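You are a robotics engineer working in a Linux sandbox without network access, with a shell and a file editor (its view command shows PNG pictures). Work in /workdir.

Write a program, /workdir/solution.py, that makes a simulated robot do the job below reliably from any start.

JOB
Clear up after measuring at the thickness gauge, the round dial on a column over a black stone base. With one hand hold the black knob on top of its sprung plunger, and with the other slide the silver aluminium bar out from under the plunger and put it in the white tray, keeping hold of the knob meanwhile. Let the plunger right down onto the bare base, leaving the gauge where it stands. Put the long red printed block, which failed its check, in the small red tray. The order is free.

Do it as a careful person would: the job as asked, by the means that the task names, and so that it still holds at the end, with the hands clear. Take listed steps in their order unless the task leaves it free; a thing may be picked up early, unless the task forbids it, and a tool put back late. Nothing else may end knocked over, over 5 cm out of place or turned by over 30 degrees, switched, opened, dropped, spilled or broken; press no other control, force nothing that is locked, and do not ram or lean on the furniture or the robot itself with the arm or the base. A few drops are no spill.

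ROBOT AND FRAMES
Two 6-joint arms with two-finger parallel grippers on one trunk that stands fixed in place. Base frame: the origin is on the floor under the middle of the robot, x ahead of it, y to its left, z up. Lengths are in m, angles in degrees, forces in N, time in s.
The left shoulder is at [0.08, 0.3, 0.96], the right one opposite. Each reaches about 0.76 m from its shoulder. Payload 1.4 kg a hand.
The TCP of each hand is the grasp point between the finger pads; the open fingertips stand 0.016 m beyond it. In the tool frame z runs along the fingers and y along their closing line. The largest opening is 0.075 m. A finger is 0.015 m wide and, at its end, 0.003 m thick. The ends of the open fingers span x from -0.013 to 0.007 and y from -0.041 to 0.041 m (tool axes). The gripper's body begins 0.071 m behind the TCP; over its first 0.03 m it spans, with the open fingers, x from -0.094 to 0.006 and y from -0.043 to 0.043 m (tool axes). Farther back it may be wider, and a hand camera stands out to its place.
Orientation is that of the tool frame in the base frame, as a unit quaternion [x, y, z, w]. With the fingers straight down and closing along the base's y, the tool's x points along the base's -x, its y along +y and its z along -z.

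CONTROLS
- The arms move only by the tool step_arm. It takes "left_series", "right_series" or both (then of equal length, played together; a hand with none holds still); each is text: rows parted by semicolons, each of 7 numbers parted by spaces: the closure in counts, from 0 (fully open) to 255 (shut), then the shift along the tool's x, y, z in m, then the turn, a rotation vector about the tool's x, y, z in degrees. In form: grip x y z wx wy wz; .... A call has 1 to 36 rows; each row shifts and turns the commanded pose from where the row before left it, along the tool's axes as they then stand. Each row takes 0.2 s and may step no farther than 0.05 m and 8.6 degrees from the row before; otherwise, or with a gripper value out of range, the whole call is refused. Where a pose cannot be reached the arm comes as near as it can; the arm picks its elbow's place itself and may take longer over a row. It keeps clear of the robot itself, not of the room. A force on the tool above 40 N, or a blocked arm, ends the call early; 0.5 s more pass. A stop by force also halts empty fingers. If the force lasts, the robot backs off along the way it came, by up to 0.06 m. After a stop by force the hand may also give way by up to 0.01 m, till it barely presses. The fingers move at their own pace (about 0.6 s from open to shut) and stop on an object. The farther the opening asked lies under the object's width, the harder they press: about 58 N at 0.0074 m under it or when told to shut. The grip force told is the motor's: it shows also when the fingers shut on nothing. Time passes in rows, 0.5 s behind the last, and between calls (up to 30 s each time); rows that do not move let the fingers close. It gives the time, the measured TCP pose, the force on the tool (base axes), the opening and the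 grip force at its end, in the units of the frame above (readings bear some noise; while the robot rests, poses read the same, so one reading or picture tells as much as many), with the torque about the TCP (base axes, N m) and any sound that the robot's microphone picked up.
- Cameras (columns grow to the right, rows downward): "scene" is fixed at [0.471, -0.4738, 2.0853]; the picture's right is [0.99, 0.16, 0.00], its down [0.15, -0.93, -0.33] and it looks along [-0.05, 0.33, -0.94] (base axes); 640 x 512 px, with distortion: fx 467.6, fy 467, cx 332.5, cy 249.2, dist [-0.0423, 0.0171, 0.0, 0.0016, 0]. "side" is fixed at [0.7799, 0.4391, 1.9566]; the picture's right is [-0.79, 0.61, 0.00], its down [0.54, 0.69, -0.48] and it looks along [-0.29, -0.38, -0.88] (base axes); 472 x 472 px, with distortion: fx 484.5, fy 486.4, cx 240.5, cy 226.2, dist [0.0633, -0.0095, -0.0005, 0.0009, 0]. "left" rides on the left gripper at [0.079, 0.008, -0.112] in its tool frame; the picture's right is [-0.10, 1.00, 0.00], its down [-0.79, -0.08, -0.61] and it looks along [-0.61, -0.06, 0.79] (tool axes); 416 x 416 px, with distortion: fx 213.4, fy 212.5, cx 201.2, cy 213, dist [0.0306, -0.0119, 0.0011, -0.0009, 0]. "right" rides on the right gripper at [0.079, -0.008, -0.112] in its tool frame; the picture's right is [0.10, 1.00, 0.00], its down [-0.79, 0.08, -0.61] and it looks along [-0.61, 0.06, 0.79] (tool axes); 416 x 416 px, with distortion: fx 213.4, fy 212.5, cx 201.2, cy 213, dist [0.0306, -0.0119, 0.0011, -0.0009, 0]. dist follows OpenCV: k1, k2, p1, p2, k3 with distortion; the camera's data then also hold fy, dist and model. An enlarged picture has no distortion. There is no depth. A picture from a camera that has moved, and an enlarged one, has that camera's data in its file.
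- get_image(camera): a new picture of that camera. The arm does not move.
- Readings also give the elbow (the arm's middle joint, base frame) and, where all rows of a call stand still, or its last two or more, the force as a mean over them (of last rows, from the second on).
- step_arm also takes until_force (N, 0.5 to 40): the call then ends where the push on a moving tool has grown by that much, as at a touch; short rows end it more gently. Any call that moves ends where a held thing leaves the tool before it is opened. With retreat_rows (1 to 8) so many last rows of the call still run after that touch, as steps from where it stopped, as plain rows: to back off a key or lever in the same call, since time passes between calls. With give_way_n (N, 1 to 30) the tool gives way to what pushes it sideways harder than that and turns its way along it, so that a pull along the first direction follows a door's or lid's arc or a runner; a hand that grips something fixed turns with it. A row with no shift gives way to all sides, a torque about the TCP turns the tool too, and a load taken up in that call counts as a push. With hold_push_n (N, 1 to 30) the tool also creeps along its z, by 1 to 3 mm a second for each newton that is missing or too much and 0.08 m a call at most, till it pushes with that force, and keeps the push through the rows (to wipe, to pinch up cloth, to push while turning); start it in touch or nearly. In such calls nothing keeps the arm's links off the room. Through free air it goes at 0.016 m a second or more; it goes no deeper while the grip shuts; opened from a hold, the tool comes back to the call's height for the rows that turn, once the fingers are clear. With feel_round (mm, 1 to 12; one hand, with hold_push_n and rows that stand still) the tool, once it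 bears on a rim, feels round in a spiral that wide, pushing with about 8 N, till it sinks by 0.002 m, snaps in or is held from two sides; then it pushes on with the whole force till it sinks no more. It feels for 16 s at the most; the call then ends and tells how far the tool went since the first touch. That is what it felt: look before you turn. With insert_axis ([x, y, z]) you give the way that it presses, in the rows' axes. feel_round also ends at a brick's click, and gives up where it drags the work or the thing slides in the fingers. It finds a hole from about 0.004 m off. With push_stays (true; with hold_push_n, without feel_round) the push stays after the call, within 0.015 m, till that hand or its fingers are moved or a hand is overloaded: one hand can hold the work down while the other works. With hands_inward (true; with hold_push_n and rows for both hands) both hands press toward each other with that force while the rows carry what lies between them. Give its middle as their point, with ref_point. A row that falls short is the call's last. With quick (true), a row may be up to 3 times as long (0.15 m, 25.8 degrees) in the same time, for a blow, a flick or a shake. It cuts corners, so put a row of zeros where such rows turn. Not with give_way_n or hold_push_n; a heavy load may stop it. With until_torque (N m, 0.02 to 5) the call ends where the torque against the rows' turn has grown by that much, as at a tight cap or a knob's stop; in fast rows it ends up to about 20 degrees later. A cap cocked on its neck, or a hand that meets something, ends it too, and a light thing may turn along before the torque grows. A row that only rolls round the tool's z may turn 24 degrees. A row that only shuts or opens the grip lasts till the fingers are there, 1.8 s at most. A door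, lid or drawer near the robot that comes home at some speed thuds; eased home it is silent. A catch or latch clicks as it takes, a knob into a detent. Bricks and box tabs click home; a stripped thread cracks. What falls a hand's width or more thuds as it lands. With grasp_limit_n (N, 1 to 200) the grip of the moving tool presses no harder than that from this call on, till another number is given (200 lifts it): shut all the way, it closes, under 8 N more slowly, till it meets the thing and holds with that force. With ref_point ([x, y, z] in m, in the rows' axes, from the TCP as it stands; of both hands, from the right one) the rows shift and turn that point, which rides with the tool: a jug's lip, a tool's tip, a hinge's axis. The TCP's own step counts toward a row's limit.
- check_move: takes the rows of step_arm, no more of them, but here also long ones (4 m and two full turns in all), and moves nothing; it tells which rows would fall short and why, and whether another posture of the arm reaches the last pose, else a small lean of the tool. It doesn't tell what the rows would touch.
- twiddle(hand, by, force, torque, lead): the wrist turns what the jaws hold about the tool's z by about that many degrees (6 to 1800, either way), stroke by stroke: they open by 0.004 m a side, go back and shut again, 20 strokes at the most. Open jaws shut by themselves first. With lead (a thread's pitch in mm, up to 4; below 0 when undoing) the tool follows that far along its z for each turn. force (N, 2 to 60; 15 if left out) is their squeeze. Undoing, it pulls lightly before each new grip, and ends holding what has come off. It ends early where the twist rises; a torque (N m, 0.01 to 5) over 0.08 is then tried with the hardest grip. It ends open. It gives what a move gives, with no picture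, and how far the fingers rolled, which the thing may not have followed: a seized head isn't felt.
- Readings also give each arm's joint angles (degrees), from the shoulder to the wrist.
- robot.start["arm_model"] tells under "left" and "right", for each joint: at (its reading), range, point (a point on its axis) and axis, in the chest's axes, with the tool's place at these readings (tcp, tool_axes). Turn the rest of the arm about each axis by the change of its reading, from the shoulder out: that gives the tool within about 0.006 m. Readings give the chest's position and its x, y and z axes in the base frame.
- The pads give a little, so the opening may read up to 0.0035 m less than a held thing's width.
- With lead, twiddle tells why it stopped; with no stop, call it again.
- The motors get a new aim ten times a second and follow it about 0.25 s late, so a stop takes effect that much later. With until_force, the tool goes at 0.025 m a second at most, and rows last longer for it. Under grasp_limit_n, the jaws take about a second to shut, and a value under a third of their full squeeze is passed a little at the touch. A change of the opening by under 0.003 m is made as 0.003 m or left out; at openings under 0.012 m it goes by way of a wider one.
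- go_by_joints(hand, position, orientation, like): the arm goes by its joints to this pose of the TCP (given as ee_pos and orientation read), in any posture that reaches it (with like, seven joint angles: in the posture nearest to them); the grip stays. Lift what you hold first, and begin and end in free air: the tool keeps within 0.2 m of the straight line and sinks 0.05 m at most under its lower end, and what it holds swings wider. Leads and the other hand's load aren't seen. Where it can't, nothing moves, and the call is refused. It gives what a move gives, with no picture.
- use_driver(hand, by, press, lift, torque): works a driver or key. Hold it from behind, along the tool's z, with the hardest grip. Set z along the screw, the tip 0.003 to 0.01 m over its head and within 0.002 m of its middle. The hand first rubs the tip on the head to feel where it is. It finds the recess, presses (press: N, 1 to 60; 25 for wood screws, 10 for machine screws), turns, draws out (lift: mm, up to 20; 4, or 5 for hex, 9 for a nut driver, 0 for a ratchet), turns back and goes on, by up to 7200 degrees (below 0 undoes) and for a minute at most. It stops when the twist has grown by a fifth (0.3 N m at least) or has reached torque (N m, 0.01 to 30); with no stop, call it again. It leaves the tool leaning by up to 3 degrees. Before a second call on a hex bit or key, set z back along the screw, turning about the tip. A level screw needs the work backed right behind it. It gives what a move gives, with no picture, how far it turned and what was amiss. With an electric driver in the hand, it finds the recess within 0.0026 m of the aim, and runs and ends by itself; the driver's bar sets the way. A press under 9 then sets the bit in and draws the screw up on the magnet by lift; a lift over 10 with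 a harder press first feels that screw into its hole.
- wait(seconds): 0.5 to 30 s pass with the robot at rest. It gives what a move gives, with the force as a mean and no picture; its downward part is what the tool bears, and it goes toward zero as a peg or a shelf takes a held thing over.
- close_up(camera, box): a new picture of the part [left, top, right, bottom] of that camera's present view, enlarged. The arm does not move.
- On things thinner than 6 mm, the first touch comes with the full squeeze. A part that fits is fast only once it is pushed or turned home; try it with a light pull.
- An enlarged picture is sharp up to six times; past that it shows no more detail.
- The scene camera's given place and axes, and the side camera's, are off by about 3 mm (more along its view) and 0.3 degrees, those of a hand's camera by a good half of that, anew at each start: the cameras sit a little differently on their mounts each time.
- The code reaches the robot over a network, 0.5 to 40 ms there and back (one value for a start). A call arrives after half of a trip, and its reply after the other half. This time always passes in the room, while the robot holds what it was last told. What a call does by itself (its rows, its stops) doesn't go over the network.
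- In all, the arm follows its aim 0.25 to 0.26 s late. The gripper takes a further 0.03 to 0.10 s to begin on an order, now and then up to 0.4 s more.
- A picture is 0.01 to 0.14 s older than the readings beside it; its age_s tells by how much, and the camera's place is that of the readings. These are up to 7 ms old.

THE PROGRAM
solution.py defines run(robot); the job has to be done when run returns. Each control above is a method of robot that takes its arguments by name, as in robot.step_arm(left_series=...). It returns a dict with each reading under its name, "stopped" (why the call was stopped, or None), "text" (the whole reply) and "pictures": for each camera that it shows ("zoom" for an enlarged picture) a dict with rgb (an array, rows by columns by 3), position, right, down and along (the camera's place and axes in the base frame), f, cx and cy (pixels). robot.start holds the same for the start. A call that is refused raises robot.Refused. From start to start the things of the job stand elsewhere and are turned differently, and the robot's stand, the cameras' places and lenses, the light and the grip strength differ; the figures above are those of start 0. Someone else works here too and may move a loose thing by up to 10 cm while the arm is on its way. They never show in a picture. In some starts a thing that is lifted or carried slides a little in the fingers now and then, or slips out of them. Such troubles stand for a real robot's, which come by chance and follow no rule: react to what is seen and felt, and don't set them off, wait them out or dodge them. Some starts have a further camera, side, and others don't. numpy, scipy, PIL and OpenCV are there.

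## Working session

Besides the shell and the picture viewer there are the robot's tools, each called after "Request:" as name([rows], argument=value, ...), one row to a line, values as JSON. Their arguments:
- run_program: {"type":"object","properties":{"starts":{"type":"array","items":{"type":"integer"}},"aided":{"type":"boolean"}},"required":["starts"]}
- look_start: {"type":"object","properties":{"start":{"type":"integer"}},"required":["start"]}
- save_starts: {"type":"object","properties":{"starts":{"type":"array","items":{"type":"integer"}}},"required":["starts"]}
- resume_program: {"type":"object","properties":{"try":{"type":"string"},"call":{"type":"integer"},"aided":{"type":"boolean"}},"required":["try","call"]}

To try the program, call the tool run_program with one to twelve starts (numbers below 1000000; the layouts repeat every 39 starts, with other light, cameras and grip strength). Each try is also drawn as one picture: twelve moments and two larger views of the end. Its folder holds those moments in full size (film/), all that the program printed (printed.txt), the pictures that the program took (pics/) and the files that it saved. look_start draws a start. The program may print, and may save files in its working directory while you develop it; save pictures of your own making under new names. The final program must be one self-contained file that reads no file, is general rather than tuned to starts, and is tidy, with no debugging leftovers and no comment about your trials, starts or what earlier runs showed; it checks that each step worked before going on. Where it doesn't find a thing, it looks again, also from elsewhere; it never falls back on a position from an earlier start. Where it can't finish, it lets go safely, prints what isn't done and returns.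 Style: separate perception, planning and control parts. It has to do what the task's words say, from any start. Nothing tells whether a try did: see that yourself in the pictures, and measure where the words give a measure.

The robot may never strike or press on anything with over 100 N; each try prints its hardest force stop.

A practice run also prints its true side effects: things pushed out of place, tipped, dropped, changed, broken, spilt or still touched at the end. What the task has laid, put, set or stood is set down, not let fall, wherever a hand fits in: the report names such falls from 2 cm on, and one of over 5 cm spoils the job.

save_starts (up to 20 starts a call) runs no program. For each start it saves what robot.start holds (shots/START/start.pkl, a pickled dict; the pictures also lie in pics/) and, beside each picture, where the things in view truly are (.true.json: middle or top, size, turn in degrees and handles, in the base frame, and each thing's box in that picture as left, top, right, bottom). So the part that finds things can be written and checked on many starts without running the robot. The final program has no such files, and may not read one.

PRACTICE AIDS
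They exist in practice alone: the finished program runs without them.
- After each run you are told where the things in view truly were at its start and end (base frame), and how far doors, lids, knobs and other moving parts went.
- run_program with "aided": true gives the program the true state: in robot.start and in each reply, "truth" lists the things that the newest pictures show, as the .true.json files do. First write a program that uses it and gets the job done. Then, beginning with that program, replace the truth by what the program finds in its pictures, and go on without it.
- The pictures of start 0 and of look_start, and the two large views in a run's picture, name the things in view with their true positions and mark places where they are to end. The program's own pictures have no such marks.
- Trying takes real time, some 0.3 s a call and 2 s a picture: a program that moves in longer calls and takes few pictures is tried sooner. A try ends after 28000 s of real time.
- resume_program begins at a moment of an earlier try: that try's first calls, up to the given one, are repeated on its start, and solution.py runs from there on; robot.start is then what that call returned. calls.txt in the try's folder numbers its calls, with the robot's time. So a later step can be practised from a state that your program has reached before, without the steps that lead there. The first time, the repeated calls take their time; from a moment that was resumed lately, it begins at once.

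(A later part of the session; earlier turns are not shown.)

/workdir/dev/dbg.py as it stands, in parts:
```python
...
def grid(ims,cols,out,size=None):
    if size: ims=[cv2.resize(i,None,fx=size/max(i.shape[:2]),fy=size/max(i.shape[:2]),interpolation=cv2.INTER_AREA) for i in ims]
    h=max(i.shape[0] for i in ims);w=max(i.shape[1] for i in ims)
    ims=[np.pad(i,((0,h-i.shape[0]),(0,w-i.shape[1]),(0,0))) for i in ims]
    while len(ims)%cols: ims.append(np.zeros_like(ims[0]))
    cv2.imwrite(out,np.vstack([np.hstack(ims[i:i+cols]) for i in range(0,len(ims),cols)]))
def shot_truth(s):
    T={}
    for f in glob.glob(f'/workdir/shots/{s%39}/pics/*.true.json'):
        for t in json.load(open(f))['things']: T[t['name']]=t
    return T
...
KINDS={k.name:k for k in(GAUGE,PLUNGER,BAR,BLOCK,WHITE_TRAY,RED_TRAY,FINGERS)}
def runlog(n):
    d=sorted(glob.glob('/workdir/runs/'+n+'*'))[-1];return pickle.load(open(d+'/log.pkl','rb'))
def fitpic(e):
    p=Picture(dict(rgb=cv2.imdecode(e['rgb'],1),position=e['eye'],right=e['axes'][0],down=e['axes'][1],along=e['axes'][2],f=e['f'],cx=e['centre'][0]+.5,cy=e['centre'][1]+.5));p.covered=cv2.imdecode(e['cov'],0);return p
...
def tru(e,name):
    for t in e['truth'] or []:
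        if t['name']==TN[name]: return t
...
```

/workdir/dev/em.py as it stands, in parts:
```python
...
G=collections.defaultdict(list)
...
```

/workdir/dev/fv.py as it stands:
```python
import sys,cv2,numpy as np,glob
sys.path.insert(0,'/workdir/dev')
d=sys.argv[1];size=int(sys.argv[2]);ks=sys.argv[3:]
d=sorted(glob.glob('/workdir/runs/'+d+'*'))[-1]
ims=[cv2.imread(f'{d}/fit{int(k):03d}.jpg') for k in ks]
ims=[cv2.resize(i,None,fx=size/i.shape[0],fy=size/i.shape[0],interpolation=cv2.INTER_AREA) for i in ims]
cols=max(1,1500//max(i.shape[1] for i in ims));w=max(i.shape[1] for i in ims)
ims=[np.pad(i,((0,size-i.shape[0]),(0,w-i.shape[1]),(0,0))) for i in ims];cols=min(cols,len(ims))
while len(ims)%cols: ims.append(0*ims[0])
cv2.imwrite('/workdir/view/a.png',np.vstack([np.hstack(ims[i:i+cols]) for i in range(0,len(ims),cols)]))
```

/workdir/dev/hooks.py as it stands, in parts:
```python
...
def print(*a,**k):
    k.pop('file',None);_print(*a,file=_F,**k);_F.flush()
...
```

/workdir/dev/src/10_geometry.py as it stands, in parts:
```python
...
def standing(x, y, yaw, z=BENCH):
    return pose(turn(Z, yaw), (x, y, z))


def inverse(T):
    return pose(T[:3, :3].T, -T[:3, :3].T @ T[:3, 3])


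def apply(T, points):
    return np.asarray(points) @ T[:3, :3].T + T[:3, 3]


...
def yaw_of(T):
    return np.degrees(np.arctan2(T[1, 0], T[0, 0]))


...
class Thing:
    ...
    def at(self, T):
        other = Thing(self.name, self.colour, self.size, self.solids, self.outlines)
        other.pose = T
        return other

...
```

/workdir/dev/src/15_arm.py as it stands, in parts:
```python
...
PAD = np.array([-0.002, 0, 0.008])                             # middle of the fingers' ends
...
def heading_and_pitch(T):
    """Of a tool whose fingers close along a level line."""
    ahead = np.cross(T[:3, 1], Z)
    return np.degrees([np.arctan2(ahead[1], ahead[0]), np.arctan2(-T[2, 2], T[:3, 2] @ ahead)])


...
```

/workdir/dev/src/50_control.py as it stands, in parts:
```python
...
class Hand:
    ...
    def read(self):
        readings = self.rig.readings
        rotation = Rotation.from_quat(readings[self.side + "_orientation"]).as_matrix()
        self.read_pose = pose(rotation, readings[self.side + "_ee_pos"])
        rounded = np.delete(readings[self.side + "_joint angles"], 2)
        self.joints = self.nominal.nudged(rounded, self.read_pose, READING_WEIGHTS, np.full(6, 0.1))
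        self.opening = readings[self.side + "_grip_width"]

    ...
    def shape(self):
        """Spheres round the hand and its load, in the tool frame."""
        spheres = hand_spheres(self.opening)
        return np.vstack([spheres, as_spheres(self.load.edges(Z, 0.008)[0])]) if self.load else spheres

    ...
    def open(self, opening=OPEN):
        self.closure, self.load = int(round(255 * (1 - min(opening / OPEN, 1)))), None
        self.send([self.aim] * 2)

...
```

```bash
cd /workdir/dev; export OMP_NUM_THREADS=1 OPENBLAS_NUM_THREADS=1; python - <<'E'
s=open('em.py').read()
exec(s[:s.index("C=['c1'")])
P={'c1': 0.48, 'c2': 0.52, 'c3': 0.2, 'c4': 2.58, 'c5': 1.5, 'c6': 1.7, 'bxy': 1.37, 'bz': 1, 'tr': 0.32, 'ts': 2.4,'g5':1.5}
for key,g in G.items():
    if len(g)<3: continue
    A=np.vstack([np.hstack([e['F'][n]*v for n,v in P.items()]) for e in g]);y=np.concatenate([e['y'] for e in g])
    S=np.concatenate([[v]*g[0]['F'][n].shape[1] for n,v in P.items()])
    K=A@A.T+np.diag(np.tile([1.26]*3+[.43]*3,len(g))**2);x=S*(A.T@np.linalg.solve(K,y))
    print(key[0][4:],key[1][0],len(g),'j',x[:6].round(1),'b',x[6:9].round(1),'tr',x[9:12].round(1),'ts',x[12:15].round(1),'g5',x[15].round(1))
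E
grep -h mount /workdir/runs/01[01]*/log.txt
```

```text
start0 r 6 j [ 0.8 -0.5 -0.   0.9  3.8 -2.3] b [-1.8 -0.  -0.1] tr [ 0.1  0.2 -0.1] ts [ 2.3  1.2 -1.5] g5 0.8
start0 l 4 j [-0.8 -0.1 -0.   1.6 -1.7  0.9] b [-0.2  1.5  0.3] tr [-0.2  0.1  0. ] ts [ 3.1 -0.2 -6.1] g5 0.7
start12 r 6 j [ 0.5 -0.2 -0.   1.   1.9  2.3] b [-1.   0.1  0. ] tr [0.1 0.2 0.1] ts [ 0.8  0.4 -1.6] g5 1.6
start12 l 4 j [-0.2 -0.1  0.   2.4 -1.4  1.2] b [ 0.4  0.6 -0.1] tr [-0.1  0.2  0. ] ts [ 2.3 -2.  -2.2] g5 1.8
start3 r 12 j [ 0.7  0.   0.  -0.1  2.7 -0.2] b [-0.5 -1.8  0.2] tr [-0.4  0.  -0.1] ts [ 3.   0.3 -0.7] g5 0.7
start3 l 3 j [-0.1 -0.   0.   3.4  0.  -0. ] b [-0.4  1.  -0.1] tr [-0.   0.1  0.1] ts [ 2.2 -1.4 -2.3] g5 0.7
start8 r 7 j [ 0.4  0.8 -0.1 -0.3  0.8  2.7] b [-1.8 -1.  -0.5] tr [-0.2 -0.4  0. ] ts [-0.4  0.4 -4. ] g5 -0.8
start8 l 4 j [-0.2  0.3  0.   2.1  0.5  4.4] b [-0.9  0.2  0.1] tr [-0.2  0.1 -0.1] ts [ 1.  -2.2 -2.7] g5 0.9
start118 r 14 j [ 0.2  0.2  0.1  1.1  1.1 -0. ] b [-1.7 -0.8  0.8] tr [ 0.   0.1 -0. ] ts [ 2.6  0.8 -1.3] g5 1.1
start118 l 13 j [-0.3 -0.1 -0.  -0.9 -0.2 -0.9] b [-0.3  1.  -0. ] tr [ 0.  -0.2  0.1] ts [ 2.6 -1.  -3.3] g5 0.8
start122 r 7 j [ 0.   0.4 -0.   3.2 -0.6 -0.2] b [0.  0.4 0.2] tr [ 0.4 -0.3 -0. ] ts [ 3.9  1.7 -4. ] g5 -0.0
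start122 l 7 j [-0.5  0.1  0.   6.  -1.1 -1.4] b [-2.   1.9 -0.1] tr [-0.3  0.1  0.1] ts [ 1.5 -0.7 -2.1] g5 0.9
start126 r 5 j [-0.5 -0.5 -0.   6.5 -1.9  1.3] b [-1.8 -1.1 -0.1] tr [-0.1 -0.  -0. ] ts [ 1.1  2.5 -0.1] g5 2.1
start126 l 4 j [ 0.2  0.1 -0.  -1.9  1.9  0.1] b [-0.1  0.9 -0. ] tr [0.  0.  0.1] ts [ 2.6 -1.7 -2.9] g5 0.8
start136 r 9 j [-0.7 -0.2 -0.1 -0.  -1.8 -1. ] b [-1.6  0.4  0.4] tr [ 0.  -0.1 -0. ] ts [ 1.3  0.8 -0.8] g5 1.2
start136 l 4 j [ 0.  -0.2 -0.  -3.3  0.5  0.9] b [-0.3  1.2 -0.1] tr [-0.  0.  0.] ts [ 2.6 -1.8 -2.5] g5 0.6
start144 r 8 j [-0.5  0.3  0.1  0.2 -1.7 -3.5] b [-0.7 -0.3  0.4] tr [-0.4 -0.1 -0.1] ts [ 3.7 -0.8 -1.6] g5 -3.3
start144 l 5 j [-0.3  0.1  0.   0.8 -0.9  1. ] b [-0.1  0.5  0. ] tr [-0.2  0.  -0. ] ts [ 2.2 -1.  -2.8] g5 1.1
start149 r 4 j [-0.  -0.4 -0.   1.6 -2.  -0.3] b [-0.3 -0.2 -0. ] tr [-0.1 -0.2 -0. ] ts [ 3.  -0.5 -0.6] g5 0.0
start149 l 12 j [-0.   0.9  0.1  3.1 -0.1  0.9] b [-0.6  2.  -0.8] tr [-0.2 -0.   0.1] ts [ 2.4 -1.3 -4. ] g5 -0.7
start153 r 12 j [-0.1  0.1 -0.   0.5 -0.3  0.2] b [-1.7 -0.9 -0. ] tr [-0.3  0.  -0. ] ts [ 0.5  0.9 -1.7] g5 1.7
start153 l 6 j [-0.4  0.1  0.   1.  -0.3 -0.4] b [-0.2  0.7  0. ] tr [-0.1  0.   0.1] ts [ 2.1 -1.5 -2.9] g5 0.2
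start155 r 8 j [ 0.3  0.3 -0.1  2.   1.1 -0. ] b [-1.  -0.2  0.1] tr [ 0.1 -0.  -0. ] ts [ 1.9  0.4 -2.4] g5 0.8
  19.9   mount right 0.78 [ 1.8 -2.7  0.5]
  93.3   mount left 0.43 [ 1.3 -0.8 -1. ]
  19.8   mount right 0.77 [ 0.2  0.2 -2. ]
  75.3   mount left 0.82 [1.1 0.  1.2]
  18.5   mount right 0.80 [-0.5  0.4  1.6]
 126.1   mount left 0.80 [-0.1  1.2  0.4]
  18.4   mount right 0.80 [-0.4  0.6  0.9]
 154.0   mount left 0.66 [-2.8 -0.7  3.2]
  20.7   mount right 0.76 [ 0.5 -1.7  1. ]
 179.3   mount left 0.82 [ 0.7  2.2 -1.1]
  20.1   mount right 0.75 [-2.7 -0.5 -1.8]
  87.1   mount left 0.74 [-0.7 -0.7  1. ]
  20.1   mount right 0.79 [-1.6 -1.   0.7]
  77.2   mount left 0.71 [1.2 2.2 0.8]
  18.4   mount right 0.76 [-1.6  2.  -0.8]
  75.8   mount left 0.79 [ 1.5 -1.7  0.6]
  17.8   mount right 0.74 [ 0.2  0.8 -1.1]
  77.8   mount left 0.77 [ 2.3  3.6 -0.3]
  33.5   mount right 0.86 [ 2.4 -0.6 -0.4]
  50.6   mount left 0.83 [-1.9  0.2  0.6]
  25.6   mount right 0.85 [-0.7 -0.5 -0.4]
 153.9   mount left 0.81 [ 0.6  0.2 -1.3]
  18.9   mount right 0.75 [ 1.5 -0.9  3.2]
  80.1   mount left 0.78 [-0.5 -0.4 -1. ]
```

```bash
cd /workdir; cut -c1-190 runs/011_start118/log.txt | awk '$1>196 && $1<275' | grep -v "settle\|recover" | head -70; echo; cut -c1-190 runs/011_start149/log.txt | awk '$1>84 && $1<160' | grep -v "settle\|recover" | head -70
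```

```text
 200.9    creep l 5 len 31 off [1.3 0.8 0.6 0.8 1.1] F [-10.3, -1.1, -2.5]
 200.9 let_go l 
 202.9    plan end_grasp w20 o40 hp[180.  38.] x12 c0.9
 202.9 close_in l 
 202.9   look#58 l gauge,bar,plunger 3 [0.55 0.58 0.85] [318  36  42] corr [ 0.1 -1.   0.2] [-0.1 -0.2 -0. ] own [-0.1 -0.1  0.1 -0.6  0.1  0.3 -0.1]
 202.9 align l gauge,bar,plunger
 208.3    creep l 5 len 30 off [3.3 2.7 0.8 0.4 1.2] F [13.1, -0.1, 1.0]
 208.3   look#59 l gauge,bar,plunger 3 [0.62 0.48 0.7 ] [313  38  45] corr [ 0.2  1.6 -0.7] [-0.1  0.2  0.1] own [-0.2 -0.3  0.1  0.1 -0.1 -0.2 -0. ]
 208.3 take l bar
 210.9    grip l (40,) 19.4 35.1
 215.7    creep l 5 len 33 off [0.8 1.5 2.4 1.9 0.5] F [-2.1, -0.8, -0.5]
 217.7 put l bar,white tray
 217.7 locate l white tray
 217.7 lay l white tray
 228.6   look#61 l white tray 1 [0.72 0.46] [384  45] corr [ 1.5 -6.7  0.4] [-0.4 -0.1 -0.6] own [-0.3  0.2 -0.1  0.1 -0.5  0.2 -0.1  0.4  0. ]
 228.6 align l white tray
 231.6    creep l 2 len 15 off [3.7 1.3] F [-3.2, 0.6, -1.6]
 231.6   look#63 l white tray 1 [0.67 0.44] [442  14] corr [ 0.7 -0.8  0.4] [-0.  -0.1  0.1] own [-0.9 -0.  -0.6 -0.   1.2  0.  -0.   0.1 -0.1]
 235.2    creep l 3 len 4 off [1.5 2.6 1.5] F [5.3, -1.7, -0.6]
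 236.2   look#65 l white tray 1 [0.62 0.2 ] [451  13] corr [-0.3  2.5 -1.1] [-0.1  0.2  0.3] own [-0.1 -0.   0.1  0.   0.  -0.  -0.  -0.3 -0.1]
 237.8   look#67 l white tray 1 [0.6 0.2] [469  31] corr [-0.  -0.  -0.5] [0.2 0.1 0.1] own [ 0.4  0.   0.4  0.  -0.7  0.  -0.1  0.1 -0.1]
 237.8 descend l 
 239.5    creep l 1 len 9 off [0.7] F [7.6, -2.4, 0.2]
 243.3    creep l 4 len 19 off [0.3 0.5 1.6 1.4] F [1.6, 1.0, 1.2]
 249.2    creep l 6 len 21 off [0.1 0.5 0.3 0.2 0.8 0.5] F [-1.7, 1.1, 6.1]
 250.5 SETBACK something is in the way of the left hand
 252.6 put l bar,white tray
 252.6 locate l white tray
 252.6 lay l white tray
 254.7   look#69 l white tray 1 [0.59 0.6 ] [482  29] corr [4.8 0.  1.5] [-0.1 -0.3  0.2] own [ 0.3  0.1 -0.4  0.1 -1.   0.1 -2.8 -0.  -1.6]
 254.7 align l white tray
 257.6    creep l 2 len 12 off [2.9 2.6] F [1.1, -0.3, -2.2]
 258.5   look#71 l white tray 1 [0.65 0.32] [480  16] corr [ 0.   0.6 -0.1] [0.1 0.1 0.1] own [-0.5 -0.   0.   0.   0.5 -0.  -0.1 -0.  -0.1]
 258.5 descend l 
 260.2    creep l 1 len 8 off [1.] F [7.2, -2.3, 0.3]
 265.0    creep l 5 len 21 off [0.8 1.  1.3 0.7 0.9] F [-2.3, -0.1, 1.5]
 269.7    creep l 5 len 21 off [1.5 1.3 2.5 1.9 2.4] F [-3.3, 0.4, 5.7]
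 271.1 SETBACK something is in the way of the left hand
 273.1 put l bar,white tray
 273.1 locate l white tray
 273.1 lay l white tray

  84.4    creep l 4 len 9 off [1.8 3.3 2.8 0.9] F [-6.6, 9.3, -1.6]
  85.4   look#39 l gauge,bar,plunger 1 [0.48 0.31 0.4 ] [360  28  47] corr [ 0.6 -0.2 -0. ] [-0.1 -0.8 -0. ] own [ 0.  -0.  -0.1  0.1  0.  -0.   0.1]
  85.4 take l bar
  88.1    grip l (40,) 19.0 32.8
  92.9    creep l 5 len 28 off [0.5 0.8 1.2 2.1 3.1] F [4.7, -5.1, 0.2]
  95.0 put l bar,white tray
  95.0 locate l white tray
  95.0   examine#40 scene white tray 0.82 [ 0.608 -0.04   0.88 ] 21 [0.82]
  95.0 lay l white tray
  99.0   look#42 l white tray 1 [0.62 0.31] [450  16] corr [-0.7 -6.   3.3] [-1.  -0.5 -0.4] own [-0.8  0.  -0.6 -0.   0.3  0.   0.2  0.5 -0.2]
  99.0 align l white tray
 101.8    creep l 2 len 14 off [0.5 0.7] F [-5.6, 4.7, -0.8]
 101.8   look#44 l white tray 1 [0.62 0.57] [450  20] corr [0.3 0.2 0.3] [-0.1 -0.   0.1] own [-0.4  0.  -0.1 -0.   0.1  0.  -0.  -0.  -0. ]
 101.8 descend l 
 104.4    creep l 2 len 10 off [1.  1.1] F [-1.0, 1.2, 1.2]
 108.1    creep l 4 len 19 off [1.8 2.7 2.3 0.7] F [2.5, -1.4, 1.4]
 111.9    creep l 4 len 17 off [0.8 0.8 0.8 1.1] F [4.3, -3.0, 2.0]
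 111.9 let_go l 
 115.1    creep l 2 len 12 off [3.4 3.3] F [-7.5, 5.7, -2.4]
 116.4 sees_inside l bar,white tray
 116.4   look#45 l white tray,bar 2 [0.66 0.58] [375 199] corr [ 0.9  1.1 -2. ] [0.  0.1 0.1] own [ 0.2  0.8  1.7 -0.4 -0.9 -1.  -0.5 -0.3 -0. ]
 116.4 locate l white tray
 116.4   examine#46 side white tray 0.67 [ 0.611 -0.043  0.88 ] 21 [0.67]
 116.4 view l white tray
 118.9   look#47 l white tray 1 [0.62] [504] corr [ 0.  -1.2  1. ] [ 0.3 -0.6  0. ] own [ 0.3  0.3 -0.4]
 118.9 sees_inside l bar,white tray
 118.9   look#48 l white tray,bar 2 [0.64 0.69] [515 396] corr [0.2 0.4 0.1] [ 0.1 -0.   0. ] own [ 0.   0.4  1.4 -0.1 -2.1 -1.8 -0.  -0.1  0. ]
 118.9 pick l bar,white tray
 118.9    plan choose_grasp w20 o32 hp[180.  44.] x0
 121.2 view l bar
 122.8   look#49 l bar 1 [0.65] [609] corr [-1.1  2.2 -2.6] [ 0.6  0.5 -0. ] own [-0.1 -0.2  0.3]
 122.8   examine#50 scene white tray 0.76 [ 0.608 -0.04   0.88 ] 21 [0.76]
 122.8    plan choose_grasp w20 o32 hp[180.  44.] x0
 127.2   look#51 l bar 1 [0.6] [548] corr [ 0.1 -0.5 -2.1] [ 0.1  0.4 -0.2] own [-0.2  0.1  0.2]
 127.2 align l bar
 130.4   look#52 l bar 1 [0.59] [502] corr [-0.2  0.2 -0.4] [ 0.   0.4 -0. ] own [-0. -0. -0.]
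 130.4 descend l 
 133.5    creep l 3 len 17 off [1.1 0.6 0.5] F [0.3, 0.3, 2.0]
 134.4    creep l 1 len 6 off [0.6] F [-2.0, 1.2, 2.0]
 134.4 take l bar
 136.5    grip l (40,) 19.0 33.3
 138.4 lay l white tray
 140.6   look#54 l white tray 1 [0.6  0.42] [361  74] corr [ 2.8 -0.7  3.6] [-0.6 -1.3  0.3] own [-0.3  0.1 -0.1 -0.1  0.2 -0.  -0.  -0.  -0.1]
 140.6 align l white tray
 143.2    creep l 2 len 14 off [0.3 0.4] F [3.6, -2.4, 0.8]
 143.2   look#56 l white tray 1 [0.59 0.51] [403  92] corr [-0.7  0.   0.1] [ 0.  -0.1  0.1] own [ 0.1  0.2 -0.4 -0.5  0.4 -0.1  0.1 -0.  -0.1]
 143.2 descend l 
 147.6    creep l 4 len 10 off [0.4 2.  2.5 1.9] F [8.8, -6.2, 0.5]
 151.3    creep l 4 len 13 off [4.  6.9 6.3 7.2] F [6.9, -5.5, 2.3]
 152.7 SETBACK something is in the way of the left hand
 155.1 put l bar,white tray
 155.1 locate l white tray
 155.1   examine#57 side white tray 0.75 [ 0.619 -0.047  0.88 ] 20 [0.75]
 155.1 lay l white tray
 156.9   look#59 l white tray 1 [0.58 0.56] [418  75] corr [-2.5  0.6 -1.4] [ 0.1  0.2 -0. ] own [ 0.7  0.2 -0.6 -0.3  0.8 -0.1  2.1 -0.7 -0.2]
 156.9 align l white tray
 159.5    creep l 2 len 13 off [1.9 1.3] F [8.2, -5.4, 0.5]
```

```bash
cd /workdir/dev; export OMP_NUM_THREADS=1 OPENBLAS_NUM_THREADS=1; cat > t1.py <<'E'
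from dbg import *
for r,ks in(('011_start118',(59,61,63,65,67,69,71,73,75)),('011_start149',(39,42,44,45,48,49,52,54,56,59))):
    L=runlog(r)
    for k in ks:
        e=L['fits'][k];E=dict(e['end']);print(r[-3:],k,'%.0f'%e['t'],[ (n,np.round(KINDS[n].at(T).middle,3),'tilt %.0f'%np.degrees(np.arcsin(T[2,0])),'roll %.0f'%np.degrees(np.arcsin(T[2,1])),'yaw %.0f'%yaw_of(T)) for n,T in e['end'] if n in('bar','white tray')],'hp',np.round(heading_and_pitch(e['hands']['left'][0])))
        for n in('bar','white tray'):
            t=tru(e,n)
            if t: print('      true',n,{a:b for a,b in t.items() if a in('centre','yaw','foot_top_z')})
E
python t1.py; python fv.py 011_start149 490 42 44 45 48 49 56; cp ../view/a.png ../view/b.png;  python fv.py 011_start118 490 59 61 63 67 69 71
```

```text
118 59 208 [('bar', array([0.556, 0.076, 0.911]), 'tilt 0', 'roll -0', 'yaw 91')] hp [-90.  38.]
      true bar {'centre': [0.551, 0.07, 0.91], 'yaw': -90.0, 'foot_top_z': [0.9, 0.92]}
      true white tray {'centre': [0.576, 0.287, 0.88], 'yaw': 107.0, 'foot_top_z': [0.86, 0.9]}
118 61 229 [('white tray', array([0.579, 0.301, 0.88 ]), 'tilt 0', 'roll 0', 'yaw 18'), ('bar', array([0.582, 0.29 , 0.935]), 'tilt 2', 'roll 1', 'yaw -131')] hp [50. 43.]
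      true bar {'centre': [0.575, 0.272, 0.921], 'yaw': 49.0, 'foot_top_z': [0.899, 0.942]}
      true white tray {'centre': [0.576, 0.287, 0.88], 'yaw': 107.0, 'foot_top_z': [0.86, 0.9]}
118 63 232 [('white tray', array([0.58 , 0.295, 0.879]), 'tilt -0', 'roll 0', 'yaw 17'), ('bar', array([0.581, 0.295, 0.925]), 'tilt 13', 'roll -0', 'yaw -130')] hp [51. 46.]
      true bar {'centre': [0.571, 0.282, 0.908], 'yaw': 50.0, 'foot_top_z': [0.89, 0.926]}
      true white tray {'centre': [0.575, 0.287, 0.88], 'yaw': 107.0, 'foot_top_z': [0.86, 0.9]}
118 65 236 [('white tray', array([0.582, 0.291, 0.881]), 'tilt 0', 'roll 0', 'yaw 17'), ('bar', array([0.582, 0.295, 0.921]), 'tilt 6', 'roll -0', 'yaw -130')] hp [50. 39.]
      true bar {'centre': [0.573, 0.287, 0.903], 'yaw': 50.0, 'foot_top_z': [0.878, 0.928]}
      true white tray {'centre': [0.575, 0.287, 0.88], 'yaw': 107.0, 'foot_top_z': [0.86, 0.9]}
118 67 238 [('white tray', array([0.581, 0.294, 0.88 ]), 'tilt 0', 'roll -0', 'yaw 17'), ('bar', array([0.583, 0.294, 0.922]), 'tilt 0', 'roll -0', 'yaw -130')] hp [50. 39.]
      true bar {'centre': [0.574, 0.284, 0.906], 'yaw': 50.0, 'foot_top_z': [0.88, 0.931]}
      true white tray {'centre': [0.575, 0.287, 0.88], 'yaw': 107.0, 'foot_top_z': [0.86, 0.9]}
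118 69 255 [('white tray', array([0.568, 0.294, 0.878]), 'tilt -0', 'roll 0', 'yaw 14'), ('bar', array([0.577, 0.29 , 0.934]), 'tilt 4', 'roll -0', 'yaw -130')] hp [50. 44.]
      true bar {'centre': [0.568, 0.276, 0.914], 'yaw': 49.0, 'foot_top_z': [0.898, 0.93]}
      true white tray {'centre': [0.562, 0.284, 0.88], 'yaw': 103.0, 'foot_top_z': [0.86, 0.9]}
118 71 258 [('white tray', array([0.573, 0.293, 0.88 ]), 'tilt 0', 'roll -0', 'yaw 14'), ('bar', array([0.574, 0.296, 0.929]), 'tilt 14', 'roll -0', 'yaw -133')] hp [48. 51.]
      true bar {'centre': [0.557, 0.279, 0.907], 'yaw': 47.0, 'foot_top_z': [0.884, 0.93]}
      true white tray {'centre': [0.562, 0.284, 0.88], 'yaw': 103.0, 'foot_top_z': [0.86, 0.9]}
118 73 275 [('white tray', array([0.561, 0.289, 0.88 ]), 'tilt -0', 'roll 0', 'yaw 10'), ('bar', array([0.572, 0.292, 0.928]), 'tilt 12', 'roll -0', 'yaw -136')] hp [45. 47.]
      true bar {'centre': [0.557, 0.281, 0.905], 'yaw': 44.0, 'foot_top_z': [0.891, 0.92]}
      true white tray {'centre': [0.55, 0.281, 0.88], 'yaw': 99.0, 'foot_top_z': [0.86, 0.9]}
118 75 278 [('white tray', array([0.565, 0.291, 0.88 ]), 'tilt 0', 'roll -0', 'yaw 11'), ('bar', array([0.565, 0.292, 0.927]), 'tilt 10', 'roll -0', 'yaw -139')] hp [42. 45.]
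      true bar {'centre': [0.545, 0.278, 0.906], 'yaw': 40.0, 'foot_top_z': [0.89, 0.922]}
      true white tray {'centre': [0.55, 0.281, 0.88], 'yaw': 99.0, 'foot_top_z': [0.86, 0.9]}
149 39 85 [('bar', array([ 0.521, -0.278,  0.91 ]), 'tilt 1', 'roll 1', 'yaw 124')] hp [-56.  34.]
      true bar {'centre': [0.534, -0.297, 0.91], 'yaw': -57.0, 'foot_top_z': [0.9, 0.92]}
      true white tray {'centre': [0.611, -0.04, 0.88], 'yaw': 111.0, 'foot_top_z': [0.86, 0.9]}
149 42 99 [('white tray', array([ 0.609, -0.031,  0.876]), 'tilt -0', 'roll 1', 'yaw 21'), ('bar', array([ 0.606, -0.041,  0.94 ]), 'tilt 12', 'roll -0', 'yaw 165')] hp [-15.  43.]
      true bar {'centre': [0.628, -0.056, 0.937], 'yaw': -17.0, 'foot_top_z': [0.919, 0.956]}
      true white tray {'centre': [0.611, -0.04, 0.88], 'yaw': 111.0, 'foot_top_z': [0.86, 0.9]}
149 44 102 [('white tray', array([ 0.608, -0.039,  0.879]), 'tilt -0', 'roll 0', 'yaw 21'), ('bar', array([ 0.61 , -0.04 ,  0.931]), 'tilt 11', 'roll 0', 'yaw 165')] hp [-15.  43.]
      true bar {'centre': [0.632, -0.047, 0.927], 'yaw': -16.0, 'foot_top_z': [0.908, 0.946]}
      true white tray {'centre': [0.611, -0.04, 0.88], 'yaw': 111.0, 'foot_top_z': [0.86, 0.9]}
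149 45 116 [('white tray', array([ 0.607, -0.041,  0.882]), 'tilt 0', 'roll -0', 'yaw 21'), ('bar', array([ 0.607, -0.036,  0.882]), 'tilt -3', 'roll 0', 'yaw 162')] hp [-15.  44.]
      true bar {'centre': [0.636, -0.046, 0.894], 'yaw': -21.0, 'foot_top_z': [0.864, 0.924]}
      true white tray {'centre': [0.611, -0.04, 0.88], 'yaw': 111.0, 'foot_top_z': [0.86, 0.9]}
149 48 119 [('white tray', array([ 0.608, -0.039,  0.88 ]), 'tilt -0', 'roll -0', 'yaw 20'), ('bar', array([ 0.607, -0.034,  0.885]), 'tilt -9', 'roll -1', 'yaw 156')] hp [-31.  49.]
      true bar {'centre': [0.636, -0.046, 0.894], 'yaw': -21.0, 'foot_top_z': [0.864, 0.924]}
      true white tray {'centre': [0.611, -0.04, 0.88], 'yaw': 111.0, 'foot_top_z': [0.86, 0.9]}
149 49 123 [('bar', array([ 0.609, -0.037,  0.889]), 'tilt -9', 'roll -1', 'yaw 157')] hp [-24.  46.]
      true bar {'centre': [0.636, -0.046, 0.894], 'yaw': -21.0, 'foot_top_z': [0.864, 0.924]}
      true white tray {'centre': [0.611, -0.04, 0.88], 'yaw': 111.0, 'foot_top_z': [0.86, 0.9]}
149 52 130 [('bar', array([ 0.607, -0.034,  0.886]), 'tilt -9', 'roll -2', 'yaw 157')] hp [-23.  36.]
      true bar {'centre': [0.636, -0.046, 0.894], 'yaw': -21.0, 'foot_top_z': [0.864, 0.924]}
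      true white tray {'centre': [0.611, -0.04, 0.88], 'yaw': 111.0, 'foot_top_z': [0.86, 0.9]}
149 54 141 [('white tray', array([ 0.604, -0.037,  0.876]), 'tilt -1', 'roll 1', 'yaw 20'), ('bar', array([ 0.609, -0.04 ,  0.931]), 'tilt 1', 'roll -0', 'yaw 162')] hp [-19.  43.]
      true bar {'centre': [0.639, -0.05, 0.934], 'yaw': -19.0, 'foot_top_z': [0.911, 0.957]}
      true white tray {'centre': [0.611, -0.04, 0.88], 'yaw': 110.0, 'foot_top_z': [0.86, 0.9]}
149 56 143 [('white tray', array([ 0.609, -0.039,  0.88 ]), 'tilt -0', 'roll -0', 'yaw 20'), ('bar', array([ 0.606, -0.038,  0.921]), 'tilt 3', 'roll -1', 'yaw 162')] hp [-19.  43.]
      true bar {'centre': [0.635, -0.05, 0.919], 'yaw': -19.0, 'foot_top_z': [0.898, 0.94]}
      true white tray {'centre': [0.611, -0.04, 0.88], 'yaw': 110.0, 'foot_top_z': [0.86, 0.9]}
149 59 157 [('white tray', array([ 0.618, -0.042,  0.881]), 'tilt 0', 'roll -0', 'yaw 20'), ('bar', array([ 0.602, -0.035,  0.916]), 'tilt 7', 'roll -0', 'yaw 162')] hp [-19.  45.]
      true bar {'centre': [0.633, -0.049, 0.914], 'yaw': -19.0, 'foot_top_z': [0.894, 0.934]}
      true white tray {'centre': [0.619, -0.044, 0.88], 'yaw': 110.0, 'foot_top_z': [0.86, 0.9]}
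```

View /workdir/view/a.png

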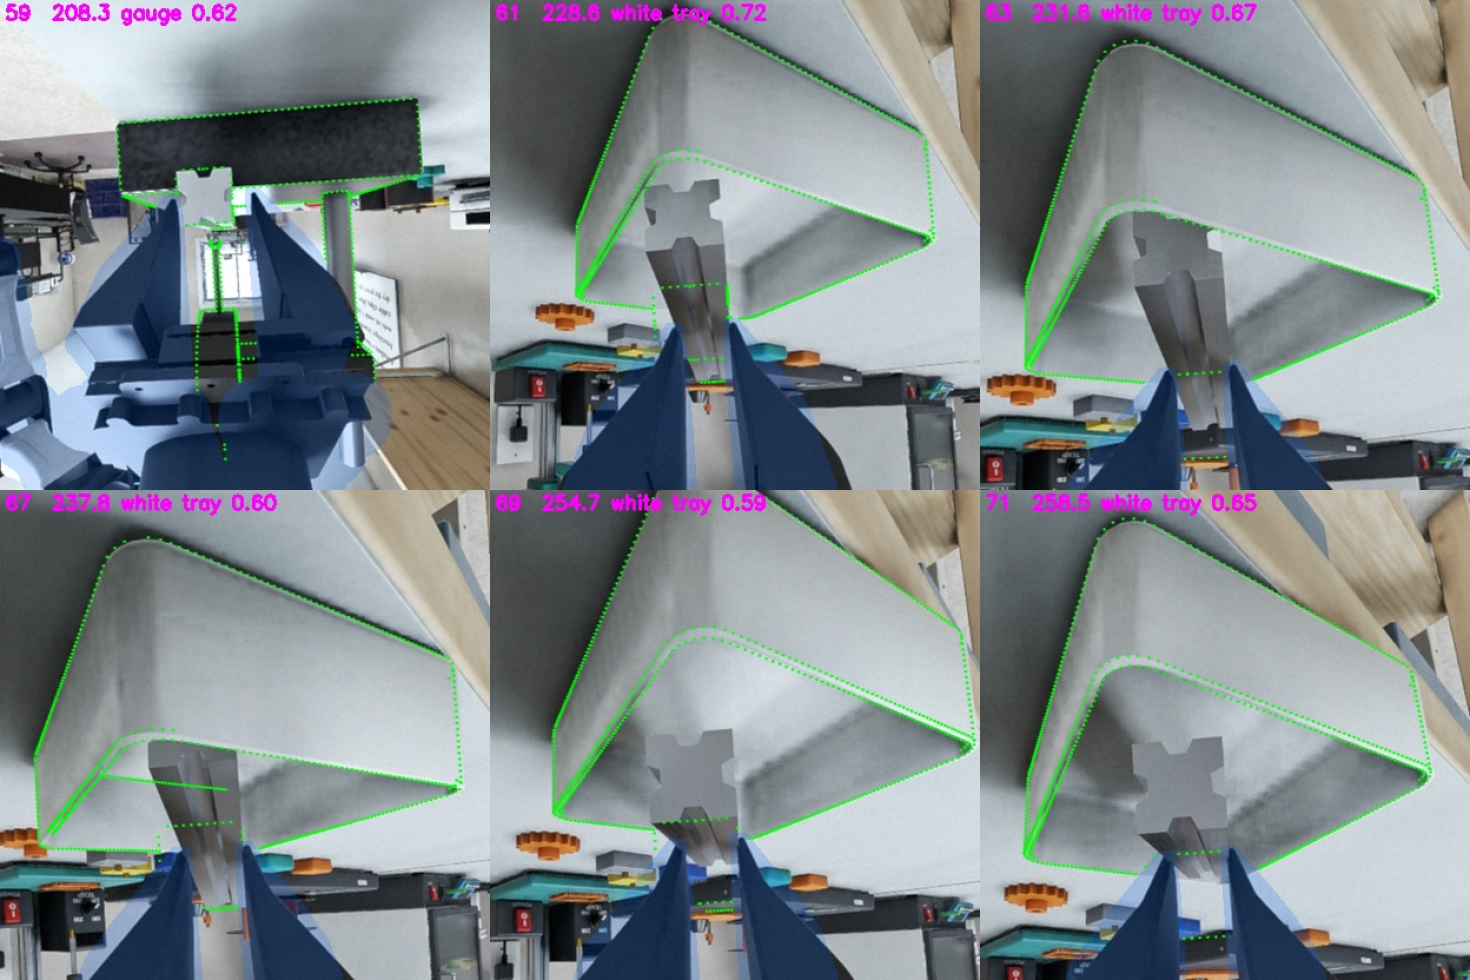

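View /workdir/view/b.png

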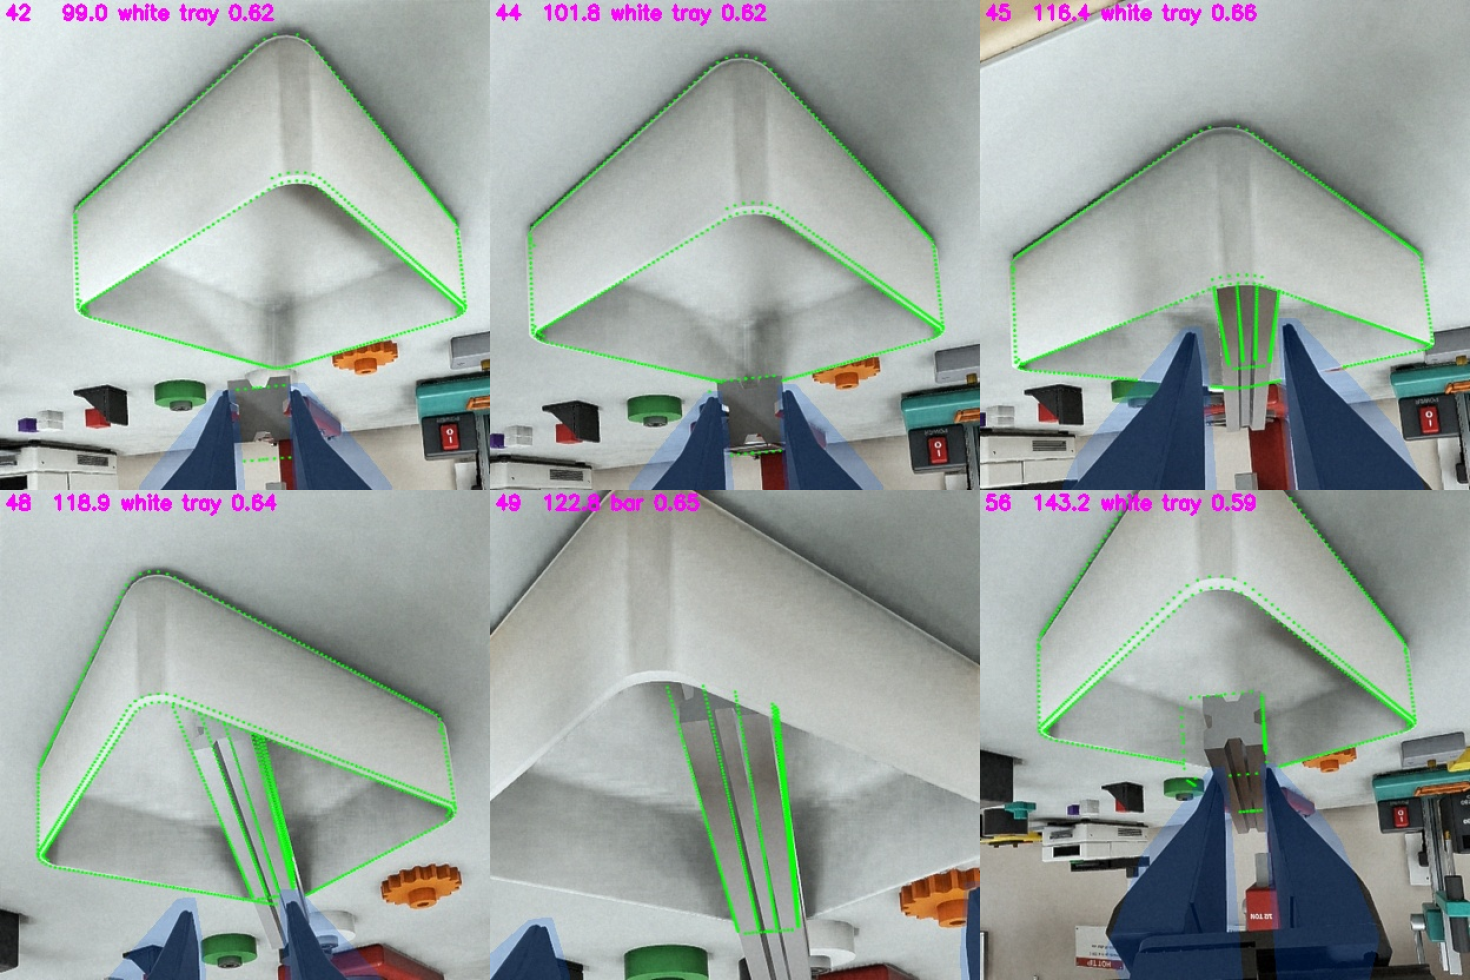

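```bash
cd /workdir/dev; export OMP_NUM_THREADS=1 OPENBLAS_NUM_THREADS=1; cat > t1.py <<'E'
from dbg import *
ims=[]
for r,k,c in(('011_start118',71,(200,305)),('011_start118',61,(192,235)),('011_start149',56,(256,250)),('011_start155',27,(215,125)),('011_start118',59,(205,200)),('011_start149',42,(260,410))):
    p=fitpic(runlog(r)['fits'][k]);s=p.size[0]/490;x,y=int(c[0]*s),int(c[1]*s);h=int(85*s)
    ims.append(cv2.resize(np.pad(p.rgb,((h,h),(h,h),(0,0)))[y:y+2*h,x:x+2*h,::-1],(490,490),interpolation=cv2.INTER_CUBIC));print(p.size,p.f)
grid(ims,3,'/workdir/view/a.png')
E
python t1.py;  cut -c1-190 ../runs/011_start149/log.txt | awk '$1>48 && $1<86' | grep -v "settle\|recover" | head -70
```

```text
[416 416] 361.0
[416 416] 323.9
[416 416] 282.2
[416 416] 299.3
[416 416] 232.4
[416 416] 395.8
  50.6   mount left 0.83 [-1.9  0.2  0.6]
  50.6   look#34 l gauge,bar,plunger 3 [0.71 0.66 0.48] [392 148  37] corr [  2.8  12.  -20.8] [2.9 3.4 0.7] own [ 0.6 -0.   0.1 -0.5 -0.3  0.   0.5]
  50.6    plan end_grasp w20 o61 hp[-147.   20.] x48 c11.7
  54.5 close_in l 
  54.5   look#35 l gauge,bar,plunger 3 [0.66 0.75 0.53] [416 198  53] corr [-2.1 -2.3 -0.2] [ 0.1  0.1 -0.3] own [-0.4  0.3  0.6 -0.1  0.1  0.2  0.1]
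  54.5 align l gauge,bar,plunger
  60.7    creep l 6 len 35 off [1.4 1.4 1.1 0.3 3.1 0.8] F [-11.1, 14.3, 0.2]
  60.7   look#36 l gauge,bar,plunger 3 [0.62 0.74 0.64] [383 133  13] corr [ 2.5  3.5 -0.7] [ 0.1 -0.1  0.1] own [ 0.2  0.2 -0.1  0.  -0.  -0.2  0.1]
  62.1   look#37 l gauge,bar,plunger 3 [0.56 0.64 0.53] [369 143  37] corr [-0.5 -0.1 -0.2] [ 0.1 -0.  -0. ] own [-0.   0.2 -0.   0.1  0.1  0.  -0. ]
  62.1 move_plunger r 
  67.2    creep r 5 len 11 off [0.6 0.5 0.5 0.7 0.3] F [-0.4, 1.2, -4.5]
  67.2 slide_bar_out l 
  67.2 take l bar
  69.5    grip l (40,) 19.0 35.0
  78.9    creep l 10 len 60 off [0.6 0.4 0.6 0.9 0.9 1.1 1.7 1.8 1.5 1.7] F [9.0, -9.4, -1.3]
  78.9 let_go l 
  80.1    plan end_grasp w20 o40 hp[180.  34.] x48 c1.9
  80.1 close_in l 
  80.1   look#38 l gauge,bar,plunger 2 [0.57 0.56 0.28] [396  53  29] corr [-0.4 -0.3  0.1] [0.2 0.7 0. ] own [ 0.1 -0.1  0.4  0.  -0.1  0.1 -0.1]
  80.1 align l gauge,bar,plunger
  84.4    creep l 4 len 9 off [1.8 3.3 2.8 0.9] F [-6.6, 9.3, -1.6]
  85.4   look#39 l gauge,bar,plunger 1 [0.48 0.31 0.4 ] [360  28  47] corr [ 0.6 -0.2 -0. ] [-0.1 -0.8 -0. ] own [ 0.  -0.  -0.1  0.1  0.  -0.   0.1]
  85.4 take l bar
```

View /workdir/view/a.png

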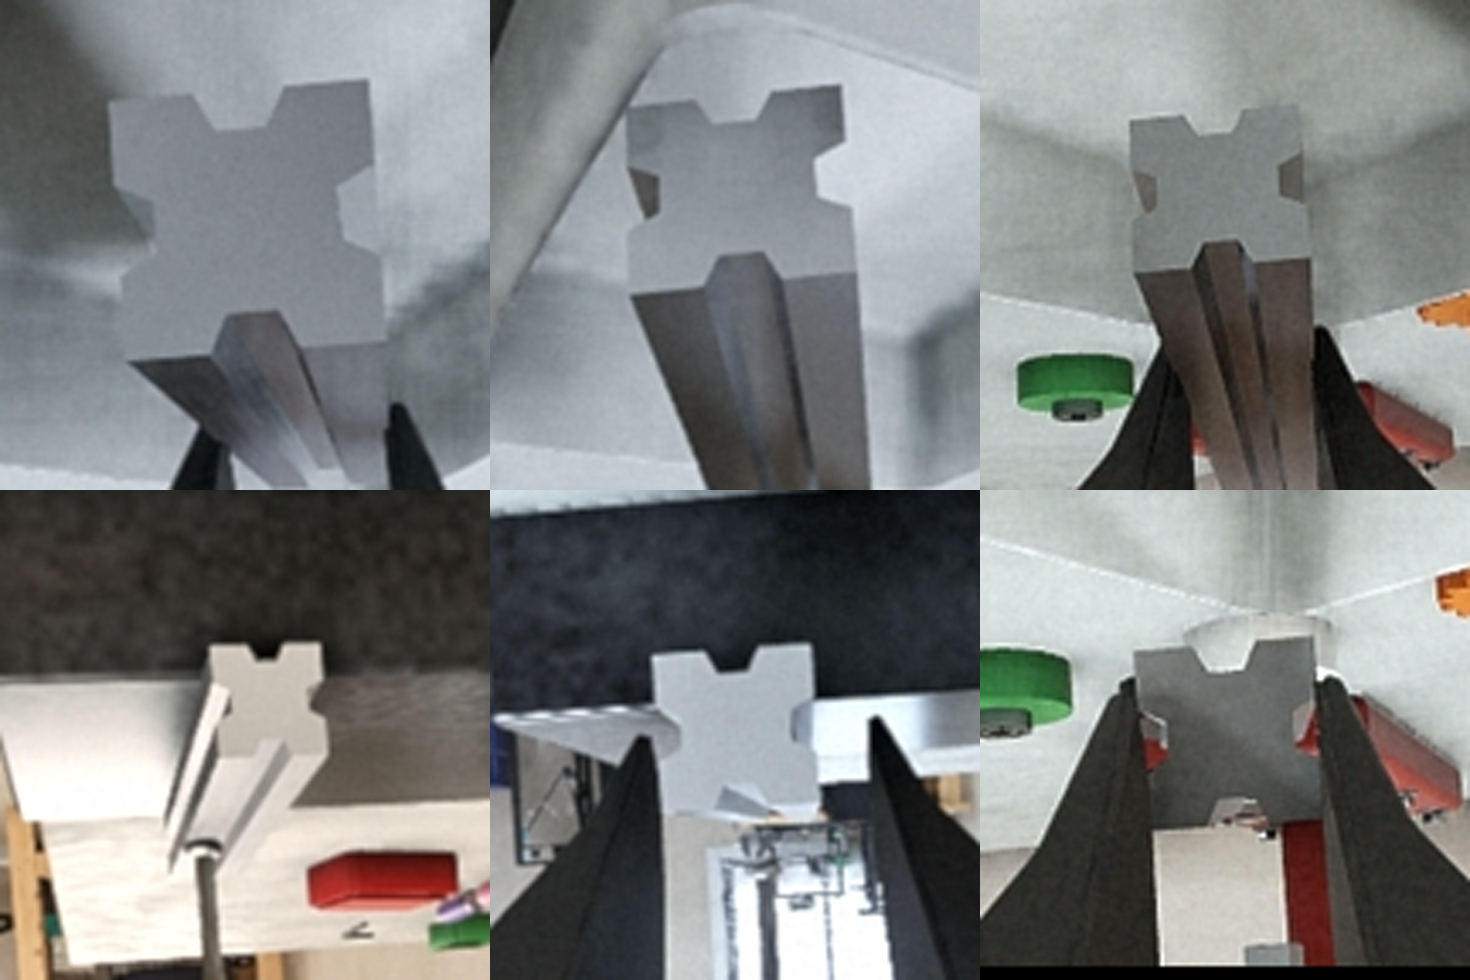

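```bash
cd /workdir/dev; export OMP_NUM_THREADS=1 OPENBLAS_NUM_THREADS=1; cat > t1.py <<'E'
from dbg import *
print({s:shot_truth(s)['profile offcut'].get('size') for s in range(0,39,4)})
L=runlog('011_start149')
for k in(34,35,36,37,38,39,42):
    e=L['fits'][k];t=tru(e,'bar');g=tru(e,'gauge');E=dict(e['end']);H=e['hands']['left'][0]
    n0,T0=e['end'][0];t0=tru(e,n0);off=np.r_[np.array(t0['centre'][:2])-T0[:2,3],0] if t0 else np.zeros(3)
    B=standing(*t['centre'][:2],t['yaw'],t['centre'][2]-0.01)
    print(k,t['centre'],t['yaw'],'pad in true bar',np.round(1000*apply(inverse(B),apply(H,PAD)+off)),'in est bar',np.round(1000*apply(inverse(E['bar']),apply(H,PAD))),np.round(off*1000))
E
python t1.py; python fv.py 011_start149 490 35 37 38 39
```

```text
{0: [0.12, 0.02, 0.02], 4: [0.12, 0.02, 0.02], 8: [0.12, 0.02, 0.02], 12: [0.12, 0.02, 0.02], 16: [0.12, 0.02, 0.02], 20: [0.12, 0.02, 0.02], 24: [0.12, 0.02, 0.02], 28: [0.12, 0.02, 0.02], 32: [0.12, 0.02, 0.02], 36: [0.12, 0.02, 0.02]}
34 [0.552, -0.31, 0.91] -90.0 pad in true bar [-124.  -45.   38.] in est bar [117.  44.  17.] [ 3. 15.  0.]
35 [0.552, -0.31, 0.91] -90.0 pad in true bar [-75. -22.  26.] in est bar [75. 21. 26.] [-1. -3.  0.]
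36 [0.553, -0.31, 0.91] -90.0 pad in true bar [-54.   2.  16.] in est bar [52. -3. 15.] [4. 3. 0.]
37 [0.553, -0.31, 0.91] -90.0 pad in true bar [-50.  -2.  14.] in est bar [48.  1. 14.] [ 1. -1.  0.]
38 [0.534, -0.297, 0.91] -57.0 pad in true bar [-68.  -2.   9.] in est bar [47.  0.  9.] [ 1. -1.  0.]
39 [0.534, -0.297, 0.91] -57.0 pad in true bar [-68.  -0.  16.] in est bar [48.  0. 16.] [ 3. -1.  0.]
42 [0.628, -0.056, 0.937] -17.0 pad in true bar [-66.  -2.  24.] in est bar [47.  0. 11.] [ 2. -9.  0.]
```

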